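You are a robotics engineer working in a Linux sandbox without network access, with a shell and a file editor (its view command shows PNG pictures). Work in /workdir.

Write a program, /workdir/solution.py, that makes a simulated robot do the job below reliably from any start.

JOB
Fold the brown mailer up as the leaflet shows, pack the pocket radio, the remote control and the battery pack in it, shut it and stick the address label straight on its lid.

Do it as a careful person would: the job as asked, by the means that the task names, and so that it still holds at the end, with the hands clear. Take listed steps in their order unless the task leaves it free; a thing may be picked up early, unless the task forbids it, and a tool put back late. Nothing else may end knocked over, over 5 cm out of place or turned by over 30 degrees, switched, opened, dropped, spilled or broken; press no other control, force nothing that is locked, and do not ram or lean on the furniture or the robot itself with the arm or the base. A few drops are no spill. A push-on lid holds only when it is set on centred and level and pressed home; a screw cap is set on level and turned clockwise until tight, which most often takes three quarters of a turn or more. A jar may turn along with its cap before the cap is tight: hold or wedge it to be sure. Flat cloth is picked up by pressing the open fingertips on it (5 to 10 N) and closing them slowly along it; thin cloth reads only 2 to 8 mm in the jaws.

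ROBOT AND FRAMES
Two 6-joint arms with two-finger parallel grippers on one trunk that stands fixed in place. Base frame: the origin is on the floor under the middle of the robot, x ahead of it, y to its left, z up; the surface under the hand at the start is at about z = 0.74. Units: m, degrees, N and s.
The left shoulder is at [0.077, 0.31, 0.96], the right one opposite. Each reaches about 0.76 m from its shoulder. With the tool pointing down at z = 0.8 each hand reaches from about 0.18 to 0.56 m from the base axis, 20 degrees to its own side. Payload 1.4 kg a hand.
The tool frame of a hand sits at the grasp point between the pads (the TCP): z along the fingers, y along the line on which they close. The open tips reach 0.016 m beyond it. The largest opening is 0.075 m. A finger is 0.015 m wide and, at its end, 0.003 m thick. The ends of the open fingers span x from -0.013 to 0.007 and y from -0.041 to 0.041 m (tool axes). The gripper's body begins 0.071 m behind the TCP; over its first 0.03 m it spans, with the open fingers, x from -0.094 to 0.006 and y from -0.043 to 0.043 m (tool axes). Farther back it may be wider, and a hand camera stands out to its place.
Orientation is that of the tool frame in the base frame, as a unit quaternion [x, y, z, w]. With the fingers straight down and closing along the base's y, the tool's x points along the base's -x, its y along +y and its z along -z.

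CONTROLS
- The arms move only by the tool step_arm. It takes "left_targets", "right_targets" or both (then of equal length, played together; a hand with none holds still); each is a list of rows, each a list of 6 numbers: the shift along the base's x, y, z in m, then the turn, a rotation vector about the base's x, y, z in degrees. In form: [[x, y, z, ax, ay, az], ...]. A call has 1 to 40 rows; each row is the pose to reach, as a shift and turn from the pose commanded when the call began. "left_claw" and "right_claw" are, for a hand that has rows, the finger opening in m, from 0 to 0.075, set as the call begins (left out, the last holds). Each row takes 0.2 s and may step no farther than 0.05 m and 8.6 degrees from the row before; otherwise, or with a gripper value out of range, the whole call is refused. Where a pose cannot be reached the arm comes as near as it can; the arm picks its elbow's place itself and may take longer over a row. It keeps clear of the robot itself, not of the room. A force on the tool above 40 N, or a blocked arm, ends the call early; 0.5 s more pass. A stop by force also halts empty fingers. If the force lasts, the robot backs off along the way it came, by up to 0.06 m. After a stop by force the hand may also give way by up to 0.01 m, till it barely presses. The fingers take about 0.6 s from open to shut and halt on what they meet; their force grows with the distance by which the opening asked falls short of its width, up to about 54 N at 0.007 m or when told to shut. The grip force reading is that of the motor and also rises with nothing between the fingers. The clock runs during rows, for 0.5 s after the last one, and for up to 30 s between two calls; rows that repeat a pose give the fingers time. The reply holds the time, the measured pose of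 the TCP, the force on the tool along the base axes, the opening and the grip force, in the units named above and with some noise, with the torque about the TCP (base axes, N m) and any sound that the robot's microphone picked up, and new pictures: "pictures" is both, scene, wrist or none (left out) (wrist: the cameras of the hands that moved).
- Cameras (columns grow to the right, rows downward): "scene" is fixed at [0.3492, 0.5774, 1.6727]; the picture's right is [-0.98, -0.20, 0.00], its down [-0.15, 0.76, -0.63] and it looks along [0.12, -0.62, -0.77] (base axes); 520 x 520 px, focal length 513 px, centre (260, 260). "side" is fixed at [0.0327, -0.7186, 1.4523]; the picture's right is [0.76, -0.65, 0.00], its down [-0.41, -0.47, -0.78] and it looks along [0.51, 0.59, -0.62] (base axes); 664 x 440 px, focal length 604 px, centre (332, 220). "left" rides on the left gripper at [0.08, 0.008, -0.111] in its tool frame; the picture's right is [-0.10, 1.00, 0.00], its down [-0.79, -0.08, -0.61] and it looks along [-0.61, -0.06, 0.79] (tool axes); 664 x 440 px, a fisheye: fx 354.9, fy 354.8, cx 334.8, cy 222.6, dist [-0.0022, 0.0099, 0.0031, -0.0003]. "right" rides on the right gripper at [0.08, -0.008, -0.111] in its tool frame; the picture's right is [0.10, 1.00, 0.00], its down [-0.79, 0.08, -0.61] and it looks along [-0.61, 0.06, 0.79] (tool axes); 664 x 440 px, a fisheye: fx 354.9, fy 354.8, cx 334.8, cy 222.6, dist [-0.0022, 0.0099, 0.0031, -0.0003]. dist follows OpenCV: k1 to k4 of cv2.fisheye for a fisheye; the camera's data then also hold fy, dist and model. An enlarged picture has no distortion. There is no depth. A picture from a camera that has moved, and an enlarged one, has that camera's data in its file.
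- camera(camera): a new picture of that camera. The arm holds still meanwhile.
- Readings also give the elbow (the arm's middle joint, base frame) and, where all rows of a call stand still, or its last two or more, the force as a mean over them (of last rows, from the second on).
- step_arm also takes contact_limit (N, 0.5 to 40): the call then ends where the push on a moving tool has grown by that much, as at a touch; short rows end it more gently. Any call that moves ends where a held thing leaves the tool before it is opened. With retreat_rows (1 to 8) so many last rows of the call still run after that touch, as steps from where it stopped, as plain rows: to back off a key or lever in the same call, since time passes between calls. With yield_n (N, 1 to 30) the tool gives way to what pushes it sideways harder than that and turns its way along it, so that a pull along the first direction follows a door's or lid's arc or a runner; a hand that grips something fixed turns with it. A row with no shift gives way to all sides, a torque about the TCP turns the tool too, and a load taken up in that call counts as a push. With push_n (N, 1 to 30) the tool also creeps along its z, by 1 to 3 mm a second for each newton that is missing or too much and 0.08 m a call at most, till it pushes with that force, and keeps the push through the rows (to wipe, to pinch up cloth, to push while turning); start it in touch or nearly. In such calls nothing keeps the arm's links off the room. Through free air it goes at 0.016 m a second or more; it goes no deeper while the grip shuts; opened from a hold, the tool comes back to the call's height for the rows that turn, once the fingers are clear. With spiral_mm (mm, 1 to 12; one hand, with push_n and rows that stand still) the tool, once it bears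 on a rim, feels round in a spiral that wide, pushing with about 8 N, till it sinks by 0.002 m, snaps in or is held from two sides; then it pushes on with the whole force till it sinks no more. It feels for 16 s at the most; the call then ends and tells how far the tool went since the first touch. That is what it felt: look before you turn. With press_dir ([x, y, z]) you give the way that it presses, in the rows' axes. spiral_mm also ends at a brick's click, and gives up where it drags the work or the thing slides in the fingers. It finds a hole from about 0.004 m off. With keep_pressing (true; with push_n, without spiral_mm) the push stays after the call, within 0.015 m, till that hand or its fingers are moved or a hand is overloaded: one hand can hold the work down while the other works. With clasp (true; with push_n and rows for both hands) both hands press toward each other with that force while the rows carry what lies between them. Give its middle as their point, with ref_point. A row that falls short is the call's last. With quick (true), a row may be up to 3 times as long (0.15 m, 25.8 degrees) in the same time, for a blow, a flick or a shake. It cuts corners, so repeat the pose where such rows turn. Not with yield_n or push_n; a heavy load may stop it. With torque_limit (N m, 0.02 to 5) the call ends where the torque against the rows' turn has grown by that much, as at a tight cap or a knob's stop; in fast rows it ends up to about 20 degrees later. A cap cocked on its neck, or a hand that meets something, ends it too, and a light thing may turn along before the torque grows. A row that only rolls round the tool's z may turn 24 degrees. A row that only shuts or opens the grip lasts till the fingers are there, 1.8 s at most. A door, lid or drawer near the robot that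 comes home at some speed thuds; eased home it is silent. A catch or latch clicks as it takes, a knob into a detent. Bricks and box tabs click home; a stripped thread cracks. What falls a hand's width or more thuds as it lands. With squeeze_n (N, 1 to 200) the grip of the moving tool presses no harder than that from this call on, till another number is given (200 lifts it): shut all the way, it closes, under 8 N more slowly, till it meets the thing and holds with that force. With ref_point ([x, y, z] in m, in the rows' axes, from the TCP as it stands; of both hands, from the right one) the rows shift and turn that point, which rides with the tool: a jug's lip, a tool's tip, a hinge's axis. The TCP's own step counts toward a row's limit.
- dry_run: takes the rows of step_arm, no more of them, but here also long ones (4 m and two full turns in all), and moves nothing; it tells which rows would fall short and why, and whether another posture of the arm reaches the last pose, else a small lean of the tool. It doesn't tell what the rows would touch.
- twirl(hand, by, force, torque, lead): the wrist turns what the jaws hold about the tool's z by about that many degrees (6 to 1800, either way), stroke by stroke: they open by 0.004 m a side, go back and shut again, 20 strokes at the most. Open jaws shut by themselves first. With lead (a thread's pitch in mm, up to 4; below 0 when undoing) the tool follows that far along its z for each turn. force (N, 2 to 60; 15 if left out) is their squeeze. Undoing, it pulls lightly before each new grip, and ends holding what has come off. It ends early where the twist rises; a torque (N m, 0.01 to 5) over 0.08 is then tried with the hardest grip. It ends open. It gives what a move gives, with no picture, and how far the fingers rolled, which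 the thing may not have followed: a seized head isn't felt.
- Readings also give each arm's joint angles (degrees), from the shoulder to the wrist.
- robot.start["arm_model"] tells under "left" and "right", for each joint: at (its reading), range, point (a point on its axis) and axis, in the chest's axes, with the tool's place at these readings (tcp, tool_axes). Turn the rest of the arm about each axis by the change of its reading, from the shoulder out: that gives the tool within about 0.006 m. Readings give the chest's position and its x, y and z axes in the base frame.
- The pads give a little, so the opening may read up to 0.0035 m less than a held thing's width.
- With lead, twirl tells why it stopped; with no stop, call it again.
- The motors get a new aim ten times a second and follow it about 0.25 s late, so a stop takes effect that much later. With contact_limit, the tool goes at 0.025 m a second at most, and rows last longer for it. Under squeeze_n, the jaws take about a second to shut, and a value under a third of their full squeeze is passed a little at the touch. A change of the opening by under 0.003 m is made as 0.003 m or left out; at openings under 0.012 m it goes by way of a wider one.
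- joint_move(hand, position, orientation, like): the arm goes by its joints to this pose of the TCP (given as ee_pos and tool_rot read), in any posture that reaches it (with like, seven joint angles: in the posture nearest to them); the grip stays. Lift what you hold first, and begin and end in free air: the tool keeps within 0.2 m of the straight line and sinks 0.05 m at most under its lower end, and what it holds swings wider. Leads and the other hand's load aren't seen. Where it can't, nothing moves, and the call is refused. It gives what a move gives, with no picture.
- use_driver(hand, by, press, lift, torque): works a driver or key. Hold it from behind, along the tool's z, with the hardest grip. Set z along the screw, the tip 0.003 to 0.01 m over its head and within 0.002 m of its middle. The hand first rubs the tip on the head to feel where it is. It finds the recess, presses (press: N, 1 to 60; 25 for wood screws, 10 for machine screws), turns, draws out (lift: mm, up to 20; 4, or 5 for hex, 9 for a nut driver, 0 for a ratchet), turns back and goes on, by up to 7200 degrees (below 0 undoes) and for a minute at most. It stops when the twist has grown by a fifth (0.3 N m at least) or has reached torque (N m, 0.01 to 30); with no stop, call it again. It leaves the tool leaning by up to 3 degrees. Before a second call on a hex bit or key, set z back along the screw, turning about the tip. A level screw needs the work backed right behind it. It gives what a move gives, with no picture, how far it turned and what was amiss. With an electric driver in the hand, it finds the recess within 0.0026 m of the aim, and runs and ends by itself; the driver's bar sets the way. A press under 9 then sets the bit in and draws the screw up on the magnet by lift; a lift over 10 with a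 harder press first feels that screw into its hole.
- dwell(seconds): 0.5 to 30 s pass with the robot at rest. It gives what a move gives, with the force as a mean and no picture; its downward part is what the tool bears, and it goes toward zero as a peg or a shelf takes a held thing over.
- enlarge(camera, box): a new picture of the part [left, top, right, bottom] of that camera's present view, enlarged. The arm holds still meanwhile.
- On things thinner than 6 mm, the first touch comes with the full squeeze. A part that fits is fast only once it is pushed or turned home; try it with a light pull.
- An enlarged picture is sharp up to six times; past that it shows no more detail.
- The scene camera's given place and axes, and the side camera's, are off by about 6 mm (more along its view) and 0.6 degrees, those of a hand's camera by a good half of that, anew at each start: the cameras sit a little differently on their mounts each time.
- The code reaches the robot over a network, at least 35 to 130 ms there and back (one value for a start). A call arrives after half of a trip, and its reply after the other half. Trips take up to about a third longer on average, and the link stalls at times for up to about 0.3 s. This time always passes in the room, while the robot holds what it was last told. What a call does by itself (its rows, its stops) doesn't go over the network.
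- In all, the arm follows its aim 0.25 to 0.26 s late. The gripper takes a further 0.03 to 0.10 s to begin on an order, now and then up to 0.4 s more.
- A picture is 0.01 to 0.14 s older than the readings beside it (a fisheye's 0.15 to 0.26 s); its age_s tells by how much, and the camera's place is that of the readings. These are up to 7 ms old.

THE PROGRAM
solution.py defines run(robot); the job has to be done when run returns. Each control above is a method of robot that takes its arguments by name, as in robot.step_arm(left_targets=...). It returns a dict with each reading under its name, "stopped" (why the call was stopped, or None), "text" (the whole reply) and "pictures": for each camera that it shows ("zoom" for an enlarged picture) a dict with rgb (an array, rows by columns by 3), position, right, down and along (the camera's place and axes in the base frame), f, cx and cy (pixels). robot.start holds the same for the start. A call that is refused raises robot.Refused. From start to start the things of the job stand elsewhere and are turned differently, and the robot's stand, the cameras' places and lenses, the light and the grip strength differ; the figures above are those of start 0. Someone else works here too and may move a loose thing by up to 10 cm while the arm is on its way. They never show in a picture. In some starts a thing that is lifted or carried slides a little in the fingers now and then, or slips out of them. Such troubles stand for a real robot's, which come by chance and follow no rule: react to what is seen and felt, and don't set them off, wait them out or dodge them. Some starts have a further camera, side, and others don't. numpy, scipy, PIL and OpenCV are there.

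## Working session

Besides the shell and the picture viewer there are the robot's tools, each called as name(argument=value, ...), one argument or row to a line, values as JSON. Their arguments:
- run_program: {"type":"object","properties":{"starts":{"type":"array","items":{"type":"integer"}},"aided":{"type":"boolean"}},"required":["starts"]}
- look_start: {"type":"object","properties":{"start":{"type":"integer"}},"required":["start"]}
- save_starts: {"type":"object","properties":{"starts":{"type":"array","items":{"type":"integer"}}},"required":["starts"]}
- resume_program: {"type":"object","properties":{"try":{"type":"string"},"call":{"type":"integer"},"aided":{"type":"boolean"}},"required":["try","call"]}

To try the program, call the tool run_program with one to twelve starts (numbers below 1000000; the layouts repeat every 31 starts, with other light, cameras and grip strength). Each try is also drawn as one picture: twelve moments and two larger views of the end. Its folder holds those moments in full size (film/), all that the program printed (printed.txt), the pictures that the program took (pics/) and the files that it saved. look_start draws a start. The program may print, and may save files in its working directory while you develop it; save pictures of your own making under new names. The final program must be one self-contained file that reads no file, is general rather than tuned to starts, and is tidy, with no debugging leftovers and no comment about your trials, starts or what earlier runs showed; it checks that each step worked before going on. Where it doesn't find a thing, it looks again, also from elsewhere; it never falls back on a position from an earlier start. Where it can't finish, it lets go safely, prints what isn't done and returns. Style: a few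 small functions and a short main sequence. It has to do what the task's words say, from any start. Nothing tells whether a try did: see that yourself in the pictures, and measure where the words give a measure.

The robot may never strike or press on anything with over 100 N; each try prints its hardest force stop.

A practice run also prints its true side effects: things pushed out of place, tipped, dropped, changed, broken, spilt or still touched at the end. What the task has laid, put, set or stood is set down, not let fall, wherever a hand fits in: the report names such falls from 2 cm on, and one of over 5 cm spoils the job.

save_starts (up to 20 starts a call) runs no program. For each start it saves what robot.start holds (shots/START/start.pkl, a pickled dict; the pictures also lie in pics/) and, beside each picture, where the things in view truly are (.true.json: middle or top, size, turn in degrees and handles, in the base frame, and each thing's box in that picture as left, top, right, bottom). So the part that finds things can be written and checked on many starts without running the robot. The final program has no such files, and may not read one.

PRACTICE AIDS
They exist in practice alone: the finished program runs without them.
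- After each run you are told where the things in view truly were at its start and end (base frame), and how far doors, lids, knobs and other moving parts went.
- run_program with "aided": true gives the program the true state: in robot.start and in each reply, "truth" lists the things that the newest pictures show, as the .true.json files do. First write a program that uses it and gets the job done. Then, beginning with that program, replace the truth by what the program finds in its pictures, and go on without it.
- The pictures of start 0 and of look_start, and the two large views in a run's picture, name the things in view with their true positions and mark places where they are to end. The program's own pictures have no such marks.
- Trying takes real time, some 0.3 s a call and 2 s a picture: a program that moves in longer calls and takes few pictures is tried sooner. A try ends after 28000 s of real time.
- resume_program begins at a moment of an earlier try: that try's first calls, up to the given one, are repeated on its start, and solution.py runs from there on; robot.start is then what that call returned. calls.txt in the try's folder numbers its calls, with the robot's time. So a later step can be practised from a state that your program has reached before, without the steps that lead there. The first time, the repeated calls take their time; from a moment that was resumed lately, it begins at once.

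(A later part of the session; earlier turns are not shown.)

```bash
cd /workdir; ls; cat exp/e41.py; cat exp/s3.py
```

```text
O.pkl
cal.py
cal2.py
coll.py
dry.py
exp
geo.py
mk
mont.py
pics
rect.py
runs
shots
solution.py
start0
summ.py
t.py
top.py
v
FROM='088'
def run(robot):
    b=start14(robot); b.locate(); tuck(b,'right',46,80)
def T(b,name,cams=('side','scene')):
    for c in cams:
        for t in b.r.camera(camera=c).get('truth',[]):
            if t['name']==name: return t
def pack(b,xy,yaw,width,goal,pitch,zrel=0):
    h='left'; y=np.array([cd(yaw),sd(yaw),0]); R=frame((0,0,-1),y)@rv([0,pitch,0]); Z=np.zeros(6); p=np.array([*xy,.74]); up=np.array([0,0,1e-3]); low=2.5+6*abs(sd(pitch))
    b.go(left=[(p+up*130,R,Z),(p+up*30,R,Z)],left_claw=min(75,width+24)/1e3); b.go(left=[(p+up*low,R,Z)],step=.008)
    r=b.go(left=[(p+up*low,R,Z)],left_claw=0,squeeze_n=30,hold=4); print('grip',r['left_opening'],np.round((b.pose(h)[0]-p)*1e3,1))
    Q=frame((0,0,-1),(0,1,0))@rv([0,pitch,0]); x=goal[0]; P=lambda x,z,_:b.W((x,goal[1],z),z=Q[:,2],y=Q[:,1])
    r=b.go(left=[(p+up*115,R,Z),P(x,115,0),P(x,low+zrel+12,0)]); r=b.go(left=[P(x,low+zrel+3,0)],step=.005); print('place',r['left_opening'],np.round(tip(b,h),1),np.round(r['left_ft_force']))
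    b.go(left=[P(x,low+zrel+3,0)],left_claw=(width+8)/1e3,hold=2); b.go(left=[P(x,120,0)],step=.02,pictures='wrist')

def lid_back(b,h,X=-45,to=-58,s=90):
    def P(t,off=0,F=0):
        d=np.array([0,-sd(t),cd(t)]); n=np.array([0,cd(t),sd(t)])
        return b.W(np.array([X,54,69.5])+d*s-n*(off+5),z=tilt(52,65),y=(-1,.4,0),F=n*F)
    b.go(**{h:[P(5,40)],h+'_claw':0}); b.go(**{h:[P(t,F=1.5) for t in np.linspace(5,to,10)]},step=.012,hold=8); print('back',np.round(tip(b,h)),angles(b,h))
    b.go(**{h:[P(t) for t in np.linspace(to,0,6)]}); allang(b,'rest')
def lidpt(t,X,s,m): return np.array([X,54,69.5])+s*np.array([0,-sd(t),cd(t)])+m*np.array([0,-cd(t),-sd(t)])
def wings(b,t0,t1=50,lean=52,top=102):
    def P(sg,t,ph,d,s,F=0,G=0,out=0):
        o=1.4+out; X=87.3+d*cd(ph)+(o+2)*sd(ph); m=d*sd(ph)-(o+6)*cd(ph); mm=lidpt(t,0,0,1)-lidpt(t,0,0,0)
        return b.W(lidpt(t,sg*X,s,m),z=tilt(lean,90+sg*78),y=(-1,0,0),F=F*(mm*cd(ph)-np.array([sg,0,0])*sd(ph))+G*mm)
    both=lambda f,**k:b.go(left=f(-1),right=f(1),**k)
    show=lambda tag:(print(tag,np.round(tip(b,'left')),np.round(tip(b,'right')),end=' '),allang(b))
    both(lambda sg:[P(sg,t0,0,110,90,out=-40),P(sg,t0,0,90,62,out=14),P(sg,t0,0,52,62,out=12)],left_claw=0,right_claw=0); show('behind')
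    for A in ((0,10,20,30,45),(60,75,90,top)):
        both(lambda sg:[P(sg,t0,a,np.interp(a,[0,60,100],[52,34,28]),np.interp(a,[0,100],[62,70]),F=a/40) for a in A],step=.008,hold=1); show(A[-1])
    for A in np.array_split(np.linspace(t0,t1,10),2):
        both(lambda sg:[P(sg,t,top,28,70,F=3,G=.6) for t in A],step=.008,hold=2); show(A[-1])
    both(lambda sg:[P(sg,t1,top,28,70,out=25),P(sg,t1,90,28,110,out=90)],step=.015); show('rest')
def wings(b,t0,t1=42,top=96,p=34,s=68,d=42,cx=.415):
    def P(sg,t,ph,out=0,k=0):
        dl=np.array([0,-sd(t),cd(t)]); m=np.array([0,-cd(t),-sd(t)]); w=np.array([sg,0,0])*cd(ph)+m*sd(ph)
        z=-(dl*cd(p)+w*sd(p)); x=w*cd(p)-dl*sd(p)
        return b.W(np.array([sg*87.3,54,69.5])+s*dl+d*w-z*out,z=z,y=np.cross(z,x),F=(0,0,-1.5*k),T=k*(-sg*dl*.2*np.radians(.47*ph)+np.array([.18*np.radians(.47*t),0,0])))
    both=lambda f,**k:b.go(left=f(-1),right=f(1),**k)
    show=lambda tag:(print(tag,np.round(tip(b,'left')),np.round(tip(b,'right')),b.last['left_opening'],b.last['right_opening'],end=' '),allang(b))
    both(lambda sg:[P(sg,t0,0,70)],left_claw=.04,right_claw=.04); both(lambda sg:[P(sg,t0,0)],step=.015)
    both(lambda sg:[P(sg,t0,0)],left_claw=0,right_claw=0,squeeze_n=200,hold=3); show('pinch')
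    b.c[:2]=cx,0
    both(lambda sg:[P(sg,t0,a,k=1) for a in np.linspace(0,top,9)],hold=1); show('fold')
    for A in np.array_split(np.linspace(t0,t1,10),2):
        both(lambda sg:[P(sg,t,top,k=1) for t in A],step=.008,hold=2); show(A[-1])
    both(lambda sg:[P(sg,t1,92)],left_claw=.02,right_claw=.02,hold=2); both(lambda sg:[P(sg,t1,92,30)],step=.012); show('rest')
    b.go(left=[b.W((-190,-80,150),z=tilt(45,50),y=(-1,0,0))],right=[b.W((190,-80,150),z=tilt(45,130),y=(-1,0,0))]); show('off')
def back_off(b,h,out,w=.02):
    p,Q,F=b.aim[h]; b.go(**{h:[(p,Q,F*0)],h+'_claw':w},hold=2); sg=1 if h=='right' else -1; u=b.M@[0,-sd(out),cd(out)]; b.go(**{h:[(p+u*.028,Q,F*0),(p+u*.03+b.M@[sg*.07,.02,0],Q,F*0)]},step=.015)
def flap(b,h,t0=42,X=10,d=47):
    o='left' if h=='right' else 'right'; sg=1 if h=='right' else -1; W=b.W
    def H(sg,pitch,roll=0): R=rv([roll,0,0])@frame((0,0,-1),(0,-sg,0))@rv([0,pitch,0]); return dict(z=R[:,2],y=R[:,1])
    def P(t,ph,off=0,k=0):
        a=t+ph; u=np.array([0,-sd(a),cd(a)]); n=np.array([0,cd(a),sd(a)]); N=.35*np.radians(.47*ph+2)/(d/1e3)
        Ml=.36*np.radians(.45*t); Tt=(N*(d+105*cd(ph))/1e3-Ml)/(.105*max(.3,sd(ph))); Tt=np.clip(Tt,-N,N)
        return W(lidpt(t,sg*X,105,0)+u*d+n*(3.5+off),F=k*(-n*N-u*Tt),**H(sg,-35,8))
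    show=lambda tag:(print(tag,np.round(tip(b,h)),np.round(tip(b,o)),end=' '),allang(b))
    back_off(b,h,30); b.go(**{h:[W((sg*165,-10,160),z=tilt(45,90+sg*45),y=(-1,0,0)),W((sg*120,-20,215),**H(sg,-35,8)),P(t0,0,25)],h+'_claw':0}); b.go(**{h:[P(t0,0,-2,1)]},step=.008); show('on')
    back_off(b,o,30); b.go(**{o:[W((-sg*170,0,140),z=tilt(45,90-sg*45),y=(-1,0,0)),W((-sg*150,70,110),**H(-sg,-35)),W((sg*(X+5),78,90),**H(-sg,-25))],o+'_claw':0})
    b.go(**{o:[W((sg*(X+5),78,54),**H(-sg,-25)),W((sg*(X+5),60,54),**H(-sg,-25))]},step=.01); show('stop')
    p,Q,F=b.aim[o]
    for seg in (((52,12),(62,25),(63,40)),((60,55),(55,70),(50,85)),((48,100),(47,114)),((56,114),(68,112))):
        way=[P(t,ph,0,1) for t,ph in seg]
        b.go(**{h:way,o:[(p,Q,np.r_[-b.M[:,1]*(way[-1][2][:3]@b.M[:,1]),0,0,0])]},step=.005,hold=1); show(seg[-1])
    b.go(**{h:[P(68,112,25)],o:[(p,Q,F*0)]},step=.008); show('rest')

def pack(b,xy,yaw,width,goal,pitch,zrel=0,roll=0,proll=20):
    h='left'; y=np.array([cd(yaw),sd(yaw),0]); R0=frame((0,0,-1),y); R=rv(R0[:,0]*-roll)@R0@rv([0,pitch,0]); Z=np.zeros(6); p=np.array([*xy,.74]); up=np.array([0,0,1e-3]); low=2+6*abs(sd(pitch))+(width/2+10)*sd(roll)
    b.go(left=[(p+up*130,R,Z),(p+up*30,R,Z)],left_claw=min(75,width+20)/1e3); b.go(left=[(p+up*low,R,Z)],step=.008)
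    r=b.go(left=[(p+up*low,R,Z)],left_claw=0,squeeze_n=30,hold=4); print('grip',r['left_opening'],np.round((b.pose(h)[0]-p)*1e3,1),R[:,2].round(2))
    Q=rv([proll,0,0])@frame((0,0,-1),(0,1,0))@rv([0,pitch,0]); P=lambda z:b.W((*goal,z),z=Q[:,2],y=Q[:,1]); z=zrel+5+6*abs(sd(pitch))+(width/2+4)*sd(proll)
    q,C,_=P(125); r=b.go(left=[(p+up*115,R,Z),(q+b.M@[-.08,-.025,0],C,Z),P(125),P(z+12)]); r=b.go(left=[P(z)],step=.005); print('place',r['left_opening'],np.round(tip(b,h),1),np.round(r['left_ft_force']))
    b.go(left=[P(z)],left_claw=(width+8)/1e3,hold=2); b.go(left=[P(125),(q+b.M@[-.08,-.025,0],C,Z)],step=.02); allang(b)
def wings(b,t0,t1=49,t2=29,top=96,p=28,s=71,d=44,cx=.425):
    def P(sg,t,ph,out=0,k=0,up=0,X=0):
        dl=np.array([0,-sd(t),cd(t)]); m=np.array([0,-cd(t),-sd(t)]); w=np.array([sg,0,0])*cd(ph)+m*sd(ph)
        z=-(dl*cd(p)+w*sd(p)); x=w*cd(p)-dl*sd(p)
        return b.W(np.array([sg*(87.3+X),54,69.5])+(s+up)*dl+d*w-z*out,z=z,y=np.cross(z,x),F=(0,0,-1.5*k),T=k*(-sg*dl*.2*np.radians(.47*ph)+np.array([.18*np.radians(.47*t),0,0])))
    both=lambda f,**k:b.go(left=f(-1),right=f(1),**k)
    show=lambda tag:(print(tag,np.round(tip(b,'left')),np.round(tip(b,'right')),b.last['left_opening'],b.last['right_opening'],end=' '),allang(b))
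    both(lambda sg:[P(sg,t0,0,70)],left_claw=.04,right_claw=.04); both(lambda sg:[P(sg,t0,0)],step=.015)
    both(lambda sg:[P(sg,t0,0)],left_claw=0,right_claw=0,squeeze_n=200,hold=3); show('pinch')
    b.c[:2]=cx,0
    both(lambda sg:[P(sg,t0,a,k=1) for a in np.linspace(0,top,9)],hold=1); show('fold')
    both(lambda sg:[P(sg,t,top,k=1) for t in np.linspace(t0,t1,10)],step=.008,hold=12); show(t1)
    both(lambda sg:[P(sg,t,90) for t in np.linspace(t1,t2,5)],step=.008)
    both(lambda sg:[P(sg,t2,88)],left_claw=.024,right_claw=.024,hold=2); both(lambda sg:[P(sg,t2,88,40),P(sg,t2,88,40,X=70)],step=.015); show('rest')

def pack(b,xy,yaw,width,goal,pitch,zrel=0,roll=0,proll=4,turn=0):
    h='left'; y=np.array([cd(yaw),sd(yaw),0]); R0=frame((0,0,-1),y); R=rv(R0[:,0]*-roll)@R0@rv([0,pitch,0]); Z=np.zeros(6); p=np.array([*xy,.74]); up=np.array([0,0,1e-3]); low=2+6*abs(sd(pitch))+(width/2+10)*sd(roll)
    b.go(left=[(p+up*130,R,Z),(p+up*30,R,Z)],left_claw=min(75,width+20)/1e3); b.go(left=[(p+up*low,R,Z)],step=.008)
    r=b.go(left=[(p+up*low,R,Z)],left_claw=0,squeeze_n=30,hold=4); print('grip',r['left_opening'],np.round((b.pose(h)[0]-p)*1e3,1),R[:,2].round(2))
    Q=rv([proll,0,0])@frame((0,0,-1),(0,1,0))@rv([0,pitch,0]); z0=zrel+5+6*abs(sd(pitch))+(width/2+4)*sd(proll)
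    P=lambda z,dx=0,dy=0:b.W((goal[0]+dx,goal[1]-(z-z0)*sd(proll)+dy,z),z=Q[:,2],y=Q[:,1])
    r=b.go(left=[(p+up*115,R,Z),P(115,-190,-40),P(115,-30,-30),P(105),P(z0+12)],left_claw=(width-8)/1e3); r=b.go(left=[P(z0)],step=.005,left_claw=(width-8)/1e3); print('place',r['left_opening'],np.round(tip(b,h),1),np.round(r['left_ft_force']))
    b.go(left=[P(z0)],left_claw=(width+8)/1e3,hold=2); b.go(left=[P(105),P(115,-30,-30),P(115,-190,-40)],step=.025); allang(b)
def wings(b,t0,t1=49,t2=29,top=96,p=28,s=71,d=44,cx=.425):
    def P(sg,t,ph,out=0,k=0,up=0,X=0):
        dl=np.array([0,-sd(t),cd(t)]); m=np.array([0,-cd(t),-sd(t)]); w=np.array([sg,0,0])*cd(ph)+m*sd(ph)
        z=-(dl*cd(p)+w*sd(p)); x=w*cd(p)-dl*sd(p)
        return b.W(np.array([sg*(87.3+X),54,69.5])+(s+up)*dl+d*w-z*out,z=z,y=np.cross(z,x),F=(0,0,-1.5*k),T=k*(-sg*dl*.2*np.radians(.47*ph)+np.array([.18*np.radians(.47*t),0,0])))
    both=lambda f,**k:b.go(left=f(-1),right=f(1),**k)
    show=lambda tag:(print(tag,np.round(tip(b,'left')),np.round(tip(b,'right')),b.last['left_opening'],b.last['right_opening'],end=' '),allang(b))
    b.c=b.c+b.M[:,1]*-s*sd(t0)/1e3; b.ang=dict(TRAY,lid=0)
    both(lambda sg:[P(sg,0,0,60,X=40),P(sg,0,0,60)],left_claw=.04,right_claw=.04); both(lambda sg:[P(sg,0,0)],step=.015)
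    both(lambda sg:[P(sg,0,0)],left_claw=0,right_claw=0,squeeze_n=200,hold=3); show('pinch'); del b.ang
    b.c[:2]=cx,0; b.M=rv([0,0,-90])
    both(lambda sg:[P(sg,3,a,k=1) for a in np.linspace(0,top,9)],hold=1); show('fold')
    both(lambda sg:[P(sg,t,top,k=1) for t in np.linspace(3,t1,10)],step=.008,hold=12); show(t1)
    both(lambda sg:[P(sg,t,90) for t in np.linspace(t1,t2,5)],step=.008); b.ang=dict(TRAY,lid=t2,wingL=88,wingR=88)
    both(lambda sg:[P(sg,t2,88)],left_claw=.024,right_claw=.024,hold=2); both(lambda sg:[P(sg,t2,88,40),P(sg,t2,88,40,X=70)],step=.015); show('rest')
def flap(b,h,t0=28,X=10,d=47):
    o='left' if h=='right' else 'right'; sg=1 if h=='right' else -1; W=b.W; D=np.zeros(3)
    def H(sg,pitch,roll=0): R=rv([roll,0,0])@frame((0,0,-1),(0,-sg,0))@rv([0,pitch,0]); return dict(z=R[:,2],y=R[:,1])
    def P(t,ph,off=0,k=0,rest=24):
        a=t+ph; u=np.array([0,-sd(a),cd(a)]); n=np.array([0,cd(a),sd(a)]); N=.35*np.radians(.47*ph+2)/(d/1e3)
        Ml=.36*np.radians(min(t-rest,.47*t+2)); Tt=(N*(d+105*cd(ph))/1e3-Ml)/(.105*max(.3,sd(ph))); Tt=np.clip(Tt,-N,N)
        return W(lidpt(t,sg*X,105,0)+u*d+n*(4+off)+D,F=k*(-n*N-u*Tt),**H(sg,-35,8))
    def show(tag): print(tag,np.round(tip(b,h)),np.round(D),np.round(tip(b,o)),end=' '); allang(b)
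    b.ang=dict(TRAY,lid=t0,wingL=88,wingR=88)
    b.go(**{h:[W((sg*200,-30,190),z=tilt(45,90+sg*65),y=(-.7,-sg*.7,0)),W((sg*130,0,240),**H(sg,-35,8)),P(t0,0,25)],h+'_claw':0,o:[W((-sg*200,-20,170),z=tilt(45,90-sg*65),y=(-.7,sg*.7,0)),W((-sg*200,50,140),**H(-sg,-35))],o+'_claw':0}); del b.ang
    b.go(**{h:[P(t,ph,0,1) for t,ph in ((t0,0),(38,5),(50,10),(60,16),(70,20),(80,23),(85,24))]},step=.008,hold=10); show('down'); b.ang=dict(TRAY,lid=80,flap=20,wingL=88,wingR=88)
    b.go(**{o:[W((-sg*60,80,110),**H(-sg,-35)),W((sg*(X+5),75,85),**H(-sg,-35,-6))]})
    b.go(**{o:[W((sg*(X+5),72,52),**H(-sg,-35,-6)),W((sg*(X+5),59,52),**H(-sg,-35,-6))]},step=.01); show('stop')
    p,Q,F=b.aim[o]
    for seg in (((80,30),(76,40)),((70,55),(62,70)),((55,85),(50,98)),((48,106),(47,114)),((54,114),(61,112))):
        way=[P(t,ph,0,1,44) for t,ph in seg]; b.ang=dict(TRAY,lid=seg[-1][0],flap=seg[-1][1],wingL=88,wingR=88)
        b.go(**{h:way,o:[(p,Q,np.r_[-b.M[:,1]*(way[-1][2][:3]@b.M[:,1]),0,0,0])]},step=.005,hold=1)
        D+=.7*(b.M.T@(way[-1][0]-b.pose(h)[0])*1e3-D); show(seg[-1])
    b.go(**{h:[P(61,112,22)],o:[(p,Q,F*0)]},step=.008,hold=5); show('rest')
def flap(b,h,t0=28,X=8,d=47):
    o='left' if h=='right' else 'right'; sg=1 if h=='right' else -1; W=b.W; D=np.zeros(3)
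    def H(sg,pitch,roll=0): R=rv([roll,0,0])@frame((0,0,-1),(0,-sg,0))@rv([0,pitch,0]); return dict(z=R[:,2],y=R[:,1])
    def P(t,ph,off=0,k=0,rest=44):
        a=t+ph; u=np.array([0,-sd(a),cd(a)]); n=np.array([0,cd(a),sd(a)]); N=.35*np.radians(.47*ph+2)/(d/1e3)
        Ml=.36*np.radians(min(t-rest,.47*t+2)); Tt=(N*(d+105*cd(ph))/1e3-Ml)/(.105*max(.3,sd(ph))); Tt=np.clip(Tt,-N,N)
        return W(lidpt(t,sg*X,105,0)+u*d+n*(4+off)+D,F=k*(-n*N-u*Tt),**H(sg,-35,8))
    def L(t,off=0,F=0): return W(lidpt(t,sg*X,88,-4-off),F=(0,0,-F),**H(sg,-35,np.interp(t,[28,60],[0,8])))
    def show(tag): print(tag,np.round(tip(b,h)),np.round(D),np.round(tip(b,o)),end=' '); allang(b)
    b.ang=dict(TRAY,lid=t0,wingL=88,wingR=88)
    b.go(**{h:[W((sg*200,-30,190),z=tilt(45,90+sg*65),y=(-.7,-sg*.7,0)),W((sg*130,40,200),**H(sg,-35,0)),L(t0,22)],h+'_claw':0,o:[W((-sg*200,-20,170),z=tilt(45,90-sg*65),y=(-.7,sg*.7,0)),W((-sg*200,50,140),**H(-sg,-35))],o+'_claw':0}); del b.ang
    b.go(**{h:[L(t,0,max(0,t-28)/20) for t in (28,38,50,60,70,80,87)]},step=.008,hold=10); show('down'); b.ang=dict(TRAY,lid=47,wingL=88,wingR=88)
    b.go(**{h:[L(t) for t in (75,60,45)]+[L(45,15),P(47,0,15)]},step=.012); show('up'); b.locate()
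    b.go(**{o:[W((-sg*60,85,110),**H(-sg,-35)),W((sg*(X-8),78,85),**H(-sg,-38,-9))]})
    b.go(**{o:[W((sg*(X-8),72,50),**H(-sg,-38,-9)),W((sg*(X-8),58,50),**H(-sg,-38,-9))]},step=.01); show('stop')
    p,Q,F=b.aim[o]
    for seg in (((50,0),(62,8),(72,16)),((77,28),(76,40)),((70,55),(62,70)),((57,85),(52,98)),((50,106),(50,114)),((55,114),(61,112))):
        way=[P(t,ph,0,1,44) for t,ph in seg]; b.ang=dict(TRAY,lid=seg[-1][0],flap=seg[-1][1],wingL=88,wingR=88)
        b.go(**{h:way,o:[(p,Q,np.r_[-b.M[:,1]*(way[-1][2][:3]@b.M[:,1]),0,0,0])]},step=.005,hold=1); show(seg[-1])
    b.go(**{h:[P(61,112,22)],o:[(p,Q,F*0)]},step=.008,hold=5); show('rest')
def flap2(b,h,X=8,d=50,roll=14):
    o='left' if h=='right' else 'right'; sg=1 if h=='right' else -1; W=b.W
    def H(sg,pitch,roll=0): R=rv([roll,0,0])@frame((0,0,-1),(0,-sg,0))@rv([0,pitch,0]); return dict(z=R[:,2],y=R[:,1])
    def P(t,ph,off=0,k=0):
        a=t+ph; u=np.array([0,-sd(a),cd(a)]); n=np.array([0,cd(a),sd(a)]); N=.4*np.radians(.47*ph+4)/(d/1e3)
        return W(lidpt(t,sg*X,105,0)+u*d+n*(4+off),F=k*(-n*N-u*N*.3),**H(sg,-35,roll))
    def show(tag): print(tag,np.round(tip(b,h)),np.round(b.M.T@b.last[h+'_ft_force']),np.round(tip(b,o)),end=' '); allang(b)
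    p,Q,F=b.aim[o]
    for seg in (((57,0),(70,2),(80,4),(88,8)),((88,20),(88,32)),((87,45),(85,60)),((82,72),(78,81)),((72,88),(64,95)),((57,100),(52,108)),((50,114),),((55,114),(61,112))):
        way=[P(t,ph,0,1) for t,ph in seg]; b.ang=dict(TRAY,lid=seg[-1][0],flap=seg[-1][1],wingL=88,wingR=88)
        b.go(**{h:way,o:[(p,Q,np.r_[-b.M[:,1]*.7*(way[-1][2][:3]@b.M[:,1]),0,0,0])]},step=.005,hold=1); show((seg[-1],np.round(b.M.T@(way[-1][0]-b.c)*1e3)[1:].tolist()))
    b.go(**{h:[P(61,112,22)],o:[(p,Q,F*0)]},step=.008,hold=5); show('rest')
def ang(b,name,df):
    for c in ('side','scene'):
        for t in zoom(b,c,b.P(0,0,60),.2).get('truth',[]):
            if t['name']=='brown mailer '+name: return t['now']
    return df
def flap2(b,h,X=0,d=50):
    o='left' if h=='right' else 'right'; sg=1 if h=='right' else -1; W=b.W
    def H(pitch,roll=0): R=rv([roll,0,0])@frame((0,0,-1),(0,-sg,0))@rv([0,pitch,0]); return dict(z=R[:,2],y=R[:,1])
    def P(t,ph,off=0,k=0,d=d,rest=0,roll=14,fr=.3):
        a=t+ph; u=np.array([0,-sd(a),cd(a)]); n=np.array([0,cd(a),sd(a)]); N=.45*np.radians(np.clip(ph-rest,0,.47*ph+4))/(d/1e3)
        return W(lidpt(t,sg*X,105,0)+u*d+n*(3+off),F=k*(-n*N-u*N*fr),**H(-25,roll))
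    def show(tag): print(tag,np.round(tip(b,h)),np.round(b.M.T@b.last[h+'_ft_force']),np.round(tip(b,o)),end=' '); allang(b)
    p,Q,F=b.aim[o]
    def go(way,t,ph,**k):
        b.ang=dict(TRAY,lid=t,flap=ph,wingL=88,wingR=88)
        b.go(**{h:way,o:[(p,Q,np.r_[-b.M[:,1]*.7*(way[-1][2][:3]@b.M[:,1]),0,0,0])]},**dict(dict(step=.005,hold=1),**k)); show((t,ph,np.round(b.M.T@(way[-1][0]-b.c)*1e3)[1:].tolist()))
    go([P(t,ph,0,1) for t,ph in ((57,0),(70,2),(80,4),(88,8),(88,20),(88,32),(87,46))],87,46,step=.008,hold=8)
    go([P(88,22),P(70,22),P(60,20,12),W((sg*X,-122,150),**H(-25,5))],60,24,step=.012)
    t,ph=ang(b,'lid',62),ang(b,'tuck flap',24); E=lidpt(t,0,105,0)+62*np.array([0,-sd(t+ph),cd(t+ph)])
    def PE(Y,z,k=1,off=0):
        r=np.hypot(Y-54,z-69.5); ph_=np.degrees(np.arccos(np.clip((r*r-105**2-62**2)/(2*105*62),-1,1))); arm=105*62*max(.3,sd(ph_))/r
        Fm=.45*np.radians(np.clip(ph_-ph,0,.47*ph_+4))/(arm/1e3); roll=np.interp(Y,[-90,-38],[4,20])
        return W((sg*X,Y-3.5-off+11*sd(roll),z-11),F=k*Fm*unit([0,54-Y,69.5-z]),**H(-25,roll))
    go([PE(E[1],E[2]+25,0,12),PE(E[1],E[2],0,12),PE(E[1],E[2],0)],t,ph,step=.01)
    Z=lambda Y:np.interp(Y,[E[1],-62,-36],[E[2],86,85])
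    for Ys,t_,ph_ in (((E[1]+4,-88),62,60),((-80,-72),58,83),((-62,-52),52,103),((-44,-36),45,120)):
        go([PE(Y,Z(Y)) for Y in Ys],t_,ph_,hold=8 if ph_==120 else 1)
    go([PE(Y,Z(Y),k) for Y,k in ((-52,.6),(-72,.3),(-90,0),(-105,0))],55,60,step=.008)
    t,ph=ang(b,'lid',55),ang(b,'tuck flap',62); print(t,ph)
    G=lambda t_,ph_,off=0,k=1:P(t_,ph_,off,k,d=32,rest=ph,roll=22,fr=np.clip((32+105*cd(ph_))/(105*sd(ph_)),-.3,.6))
    go([W((sg*X,-105,140),**H(-25,15)),G(t,ph,10,0),G(t,ph,0,0)],t,ph,step=.01)
    for seg in (((t,70),(t-2,82)),((50,95),(48,105),(48,113)),((58,113),(67,110))): go([G(*x) for x in seg],*seg[-1])
    go([G(67,110,25,0)],67,105,step=.008,hold=5)
def tuck(b,h,t,ph0,X=0,d=38):
    o='left' if h=='right' else 'right'; sg=1 if h=='right' else -1; W=b.W; D=np.zeros(3)
    def H(pitch,roll=0): R=rv([roll,0,0])@frame((0,0,-1),(0,-sg,0))@rv([0,pitch,0]); return dict(z=R[:,2],y=R[:,1])
    def P(t,ph,off=0,k=1):
        a=t+ph; u=np.array([0,-sd(a),cd(a)]); n=np.array([0,cd(a),sd(a)]); N=.15*np.radians(max(0,ph-ph0))/(d/1e3)
        return W(lidpt(t,sg*X,105,0)+u*d+n*(3+off),F=-k*n*N,**H(-25,20))
    def show(tag): print(tag,np.round(tip(b,h)),np.round(tip(b,o)),end=' '); allang(b)
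    def go(way,t,ph,**k):
        b.ang=dict(TRAY,lid=t,flap=ph,wingL=88,wingR=88)
        b.go(**{h:way},**dict(dict(step=.005,hold=1),**k)); show((t,ph,np.round(b.M.T@(way[-1][0]-b.c)*1e3)[1:].tolist()))
    go([W((sg*X,-85,125),**H(-25,20)),P(t,ph0,10),P(t,ph0,0)],t,ph0,step=.01)
    for seg in (((48,95),(50,113)),((57,113),),((64,111),)): go([P(*x) for x in seg],*seg[-1])
    go([P(64,111,25,0)],64,105,step=.008,hold=5)
    L=lambda t,off=0,F=0:W(lidpt(t,sg*X,88,-4-off),F=(0,0,-F),**H(-25,8))
    go([W((sg*X,-75,150),**H(-25,12)),L(62,15)],64,105,step=.02)
    go([L(70,0,1),L(80,0,2),L(90,0,3)],90,90,step=.006); go([L(90,0,10)],90,90,hold=10)
    go([L(90),L(90,50)],90,90,step=.01,hold=10)
```

```bash
cd /workdir; cat exp/lib1.py; cat mk; cat dry.py
```

```text
import numpy as np, cv2, pickle, time
from scipy.spatial.transform import Rotation as Rot, Slerp
np.set_printoptions(precision=4,suppress=True,linewidth=160)
HANDS=('left','right')
def rv(v): return Rot.from_rotvec(np.array(v,float),degrees=True).as_matrix()
def unit(v): v=np.array(v,float); return v/np.linalg.norm(v)
DOWN=np.diag([-1.,1,-1])
def frame(z,y):
    z=unit(z); y=unit(np.array(y,float)-z*np.dot(y,z)); return np.c_[np.cross(y,z),y,z]

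LAG=np.array([.25,.65,.45,.4,.35,.3]); SAG=np.array([0,.9,0,2.6,0,0])
def torques(q):
    s=lambda a:np.sin(np.radians(a)); pit=q[1]+q[2]+q[3]
    t4=s(pit)*(.07+.1*s(q[4])); t3=t4+s(q[1]+q[2]-13.76)*.45
    return np.array([0,t3+s(q[1])*.75,t3,t4,0,0])
KP=np.array([80,80,80,20,12,10.])
TIP=np.array([0,0,.016])
class Bot:
    def __init__(s,robot,cal):
        s.r=robot; s.last=dict(robot.start); s.cal=cal; s.log=[]; s.n=0; s.states=[]
        s.cmd={h:s.read(h) for h in HANDS}; s.lag={h:np.zeros(6) for h in HANDS}
        s.aim={h:(*s.pose(h),np.zeros(6)) for h in HANDS}
    def read(s,h): return np.array(s.last[h+'_ee_pos']),Rot.from_quat(s.last[h+'_tool_rot']).as_matrix()
    def pose(s,h):
        q=ik(h,*s.read(h)); p,R=fk(h,q+s.cal[h][:6]+SAG*torques(q)); return p+R@TIP+s.cal[h][6:9]/1e3,R
    def joints(s,h,p,R):
        q=ik(h,p-R@TIP-s.cal[h][6:9]/1e3,R)-s.cal[h][:6]; return q-SAG*torques(q)
    def rows(s,h,way,step,turn):
        p,R,F=s.aim[h]; out=[]
        for q,Q,G in way:
            w=Rot.from_matrix(Q@R.T).as_rotvec(degrees=True)
            n=int(max(1,np.ceil(max(np.linalg.norm(q-p)/step,np.linalg.norm(w)/turn,np.linalg.norm(G-F)/4)-1e-6)))
            out+=[(p+(q-p)*k/n,rv(w*k/n)@R,F+(G-F)*k/n) for k in range(1,n+1)]
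            p,R,F=q,Q,G
        return out
    def go(s,left=None,right=None,step=.03,turn=6,hold=0,**kw):
        P={h:s.rows(h,w,step,turn) for h,w in (('left',left),('right',right)) if w is not None}
        n=max(len(v) for v in P.values())+hold; C={}
        for h in P:
            P[h]+= [P[h][-1]]*(n-len(P[h])); C[h]=[]; q0=s.joints(h,*s.aim[h][:2])
            for w in P[h]:
                q=s.joints(h,*w[:2])
                if not (np.all(q>LIM[:,0]+1) and np.all(q<LIM[:,1]-1)): raise RuntimeError(f'reach {h} {np.round(s.M.T@(w[0]-s.c)*1e3)} {q}')
                s.lag[h]=np.clip(s.lag[h]+3*(q-q0),-LAG,LAG); q0=q
                dq=np.degrees(jac(h,q).T@np.r_[w[2][:3],w[2][3:]+np.cross(w[1]@TIP,w[2][:3])]/KP) if w[2].any() else 0
                C[h].append(fk(h,q+s.lag[h]+dq))
        if hasattr(type(s.r),'check'): s.r.check(s,P,kw)
        for a in range(0,n,40):
            k=dict(kw)
            if a+40<n: k.pop('pictures',None)
            for h in P:
                p,R=s.cmd[h]
                k[h+'_targets']=[[*map(float,q-p),*map(float,Rot.from_matrix(Q@R.T).as_rotvec(degrees=True))] for q,Q in C[h][a:a+40]]
                s.cmd[h]=C[h][a:a+40][-1]; s.aim[h]=P[h][a:a+40][-1]
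            r=s.r.step_arm(**k); s.last.update(r); s.n+=1; s.log.append((dict(s.cmd),{k:v for k,v in r.items() if k!='pictures'}))
            s.states.append((r['time_s'],pickle.dumps((s.cmd,s.lag,s.aim,s.c,s.M,{k:v for k,v in s.last.items() if k!='pictures'})))); pickle.dump(s.states,open('state.pkl','wb'))
            for k in r:
                if 'reach' in k or 'micro' in k or 'sound' in k or 'hear' in k or 'click' in k: print('  !',k,r[k])
            if r['stopped'] or any('out of reach' in k for k in r):
                print('STOP',r['stopped'])
                for h in P: s.cmd[h]=s.read(h); s.aim[h]=(*s.pose(h),np.zeros(6))
                break
        return r
    def show(s,h,tag=''):
        p,R=s.pose(h); c,C,_=s.aim[h]
        print(tag,h[0],'tip',np.round(s.M.T@(p-s.c)*1e3,1),'err',np.round(s.M.T@(p-c)*1e3,1),'F',np.round(s.M.T@s.last[h+'_ft_force'],0),'op',s.last[h+'_opening'])
    def P(s,x,y,z): return s.c+s.M@[x,y,z]/1e3
    def W(s,pos,z=(0,0,-1),y=(-1,0,0),f=(0,0,0),F=(0,0,0),T=(0,0,0)): R=s.M@frame(z,y); return s.P(*pos)-R@f/1e3,R,np.r_[s.M@F,s.M@T+np.cross(R@f/1e3,s.M@F)]
    def look(s,tag='',cam='side',at=(0,30,30),half=.16):
        r=zoom(s,cam,s.P(*at),half); o=''
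        for t in r.get('truth',[]):
            if 'now' in t: o+=' %s=%.0f'%(''.join(w[:1] if w in('left','right') else w[:2] for w in t['name'].split()[2:]),t['now']) if abs(t['now'])>.6 else ''
            elif t['name']=='brown mailer': o+=' M%s/%.0f/%.0f'%(np.round(s.M.T@(t['centre']-s.c)*1e3).astype(int),t['yaw'],t['tilt'])
        print(tag,'>',o); return r
    def locate(s,cam='side'):
        A=[];B=[]
        K={'':(0,0),'front wall':(0,-54),'back wall':(0,54),'right outer wall':(98.3,0),'left outer wall':(-98.3,0)}
        for c in ('side','scene'):
            for t in zoom(s,c,s.P(0,0,0),.16).get('truth',[]):
                n=t['name'][13:]
                if t['name'].startswith('brown mailer') and n in K: A.append(K[n]); B.append((t.get('pivot') or t['centre'])[:2])
        if len(set(A))<2: print('locate failed'); return
        A=np.array(A)@[1,1j]/1e3; B=np.array(B)@[1,1j]; a=np.angle(((B-B.mean())*np.conj(A-A.mean())).sum()); c=B.mean()-np.exp(1j*a)*A.mean()
        s.c=np.array([c.real,c.imag,.74]); s.M=rv([0,0,np.degrees(a)])
def start14(robot):
    b=Bot(robot,{'left':np.array([-.06,-1.3,.9,-1.5,-.45,.46,-.7,.8,0]),'right':np.array([-.27,-.95,.3,1.35,.36,2.7,6.3,.3,0])})
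    b.c=np.array([.376,-.081,.74]); b.M=rv([0,0,-82.5])
    if robot.start['time_s']>0:
        S=[x for x in pickle.load(open('/workdir/runs/%s_start14/state.pkl'%FROM,'rb')) if x[0]<=robot.start['time_s']+1e-3]
        b.cmd,b.lag,b.aim,b.c,b.M,b.last=pickle.loads(S[-1][1]); b.states=S
    b.cams=pickle.load(open('/workdir/shots/14/start.pkl','rb'))['pictures']
    return b
def project(cam,P):
    d=np.asarray(P,float)-cam['position']; x,y,z=d@cam['right'],d@cam['down'],d@cam['along']
    if 'dist' in cam:
        r=np.hypot(x,y)+1e-12; t=np.arctan2(r,z); k=cam['dist']; t=t*(1+k[0]*t**2+k[1]*t**4+k[2]*t**6+k[3]*t**8)
        return np.stack([cam['f']*t*x/r+cam['cx'],cam['fy']*t*y/r+cam['cy']],-1)
    return np.stack([cam['f']*x/z+cam['cx'],cam['f']*y/z+cam['cy']],-1)
def zoom(b,name,P,half):
    cam=b.cams[name]; u=project(cam,P); H,W=cam['rgb'].shape[:2]
    w=half*cam['f']/np.dot(np.array(P)-cam['position'],cam['along']); hw=w*W/H
    box=[int(max(0,u[0]-hw)),int(max(0,u[1]-w)),int(min(W,u[0]+hw)),int(min(H,u[1]+w))]
    return b.r.enlarge(camera=name,box=box)
LIM=np.array([[-148,173],[-88,118],[2,175],[-88,88],[2,178],[-118,118.]])
def ik(h,p,R):
    """joint angles (6) for a tool pose; nan where out of reach"""
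    sg=1 if h=='right' else -1
    W=np.array(p)+R@[-.0444,0,-.1662]-[.06,-sg*.3,.96]
    az=np.arctan2(W[1],W[0]); e=np.array([np.cos(az),np.sin(az),0]); n=np.array([-e[1],e[0],0]); z=R[:,2]
    pitch=np.arctan2(z@e,z[2])%(2*np.pi); d=np.array([np.sin(pitch),np.cos(pitch)])
    a,c=np.array([W@e-.02,W[2]])-.0739*d
    L=np.hypot(a,c); k=(L*L-.264**2-.2522**2)/(2*.264*.2522)
    if abs(k)>1: return np.full(6,np.nan)
    el=np.arccos(k); q2=np.arctan2(a,c)-np.arctan2(.2522*np.sin(el),.264+.2522*k)
    q2,q3=np.degrees(q2),np.degrees(el)+13.76
    a5=-np.cos(pitch)*e+np.sin(pitch)*np.array([0,0,1.]); y0=np.cross(a5,z)
    return np.array([sg*np.degrees(az),q2,q3,np.degrees(pitch)-q2-q3,90+-sg*np.degrees(np.arcsin(z@n)),sg*np.degrees(np.arctan2(-R[:,1]@np.cross(z,y0),R[:,1]@y0))*-1])
def margin(h,p,R):
    q=ik(h,p,R)
    return -99 if np.isnan(q[0]) else min(np.min(q-LIM[:,0]),np.min(LIM[:,1]-q),q[2]-20)
def fk(h,q):
    sg=1 if h=='right' else -1
    R=rv([0,0,sg*q[0]]); p=np.array([.06,-sg*.3,.96])+R@[.02,0,0]
    for a,L in ((q[1],.264),(q[2]-13.76,.2522),(q[3]+13.76,.0739)):
        R=R@rv([0,a,0]); p=p+R[:,2]*L
    R=R@rv([sg*(q[4]-90),0,0])@rv([0,0,sg*q[5]])
    return p+R@[.0444,0,.1662],R

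def sd(a): return np.sin(np.radians(a))
def cd(a): return np.cos(np.radians(a))
def jac(h,q):
    p,R=fk(h,q); J=np.zeros((6,6))
    for j in range(6):
        a,A=fk(h,q+np.eye(6)[j]*.01); J[:3,j]=(a-p)/np.radians(.01); J[3:,j]=Rot.from_matrix(A@R.T).as_rotvec()/np.radians(.01)
    return J

def tilt(a,toward):
    """tool axis leaning a degrees from straight down toward a bearing in the box frame (0: +X, 90: +Y)"""
    return (sd(a)*cd(toward),sd(a)*sd(toward),-cd(a))

TRAY={k+s:90 for k in('fear','bear','outer','top','inner') for s in 'LR'}; TRAY.update(front=88,back=90,lid=5)
#!/bin/bash
cd /workdir; cat exp/lib1.py exp/s1.py exp/s2.py exp/s3.py exp/$1.py > solution.py; python3 dry.py $2 2>&1 | grep -v "^ \|Warning" | tail -30 | cut -c1-250
"""offline dry run of solution.py with an ideal arm (reach / row-size check)"""
import sys,pickle,runpy,io,contextlib,numpy as np,os
from scipy.spatial.transform import Rotation as Rot
class R:
    Refused=RuntimeError
    def __init__(s,n):
        s.start=pickle.load(open(f'/workdir/shots/{n}/start.pkl','rb')); s.st={k:v for k,v in s.start.items() if k!='pictures'}; s.n=0
    def step_arm(s,**k):
        s.n+=1
        for h in('left','right'):
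            if h+'_targets' in k:
                T=np.array([[0]*6]+k[h+'_targets']); d=np.linalg.norm(np.diff(T[:,:3],axis=0),axis=1).max()
                r=Rot.from_rotvec(T[:,3:],degrees=True); a=np.degrees((r[1:]*r[:-1].inv()).magnitude()).max()
                assert d<=.05 and a<=8.6,(d,a)
                s.st[h+'_ee_pos']=np.array(s.st[h+'_ee_pos'])+T[-1,:3]; s.st[h+'_tool_rot']=(r[-1]*Rot.from_quat(s.st[h+'_tool_rot'])).as_quat()
        return dict(s.st,pictures=s.start['pictures'])
    def check(s,b,P,kw):
        import coll,inspect
        from scipy.spatial import cKDTree
        s.w=getattr(s,'w',None) or {h:s.st[h+'_opening']*1e3 for h in('left','right')}
        for h in s.w: s.w[h]=kw.get(h+'_claw',s.w[h]/1e3)*1e3
        if not hasattr(b,'ang'): return
        best={}; n=len(next(iter(P.values())))
        for i in range(n):
            A=b.ang(i/max(1,n-1)) if callable(b.ang) else b.ang
            if i==0 or callable(b.ang): T=coll.trees(A)
            G={h:coll.armpts(h,*(P[h][i] if h in P else b.aim[h])[:2],max(s.w[h],3)) for h in s.w}
            for h in P:
                for nm,g,lim in zip(('fing','hand','arm'),G[h],(2,12,15)):
                    g=(g-b.c*1e3)@b.M; d=coll.clear(T,g); d['table']=round(g[:,2].min())
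                    for k,v in d.items():
                        if v<=lim: best[h[0]+nm+':'+k]=min(best.get(h[0]+nm+':'+k,(99,)),(v,i))
            v=round(cKDTree(np.vstack(G['left'])).query(np.vstack(G['right']),distance_upper_bound=40)[0].min(),0)
            if v<35: best['LR']=min(best.get('LR',(99,)),(v,i))
        f=[x for x in inspect.stack() if x.function not in('check','go','<lambda>')][0]
        if best: print(f.function,f.lineno,'n=%d'%n,' '.join('%s=%d@%d'%(k,*v) for k,v in best.items()),file=sys.stderr)
    def __getattr__(s,n):
        if n=='w': raise AttributeError
        return s.ga(n)
    def ga(s,n):
        def f(**k): s.n+=1; return dict(s.st,pictures=dict(s.start['pictures'],zoom=s.start['pictures']['side']))
        return f
sys.path.insert(0,'/workdir'); os.makedirs('/tmp/dry',exist_ok=True); os.chdir('/tmp/dry')
r=R(14)
if len(sys.argv)>1:
    import re
    F=re.findall(r"FROM='(\d+)'",open('/workdir/solution.py').read())[-1]
    t=[float(l.split()[1]) for l in open(f'/workdir/runs/{F}_start14/calls.txt') if l.split()[0]==sys.argv[1]][0]+.06
    S=[x for x in pickle.load(open(f'/workdir/runs/{F}_start14/state.pkl','rb')) if x[0]<=t]
    r.st.update(pickle.loads(S[-1][1])[5]); r.st.pop('truth',0); r.start.update(r.st); r.start['time_s']=t
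with contextlib.redirect_stdout(io.StringIO()): runpy.run_path('/workdir/solution.py')['run'](r)
print('dry ok',r.n,'calls')
```

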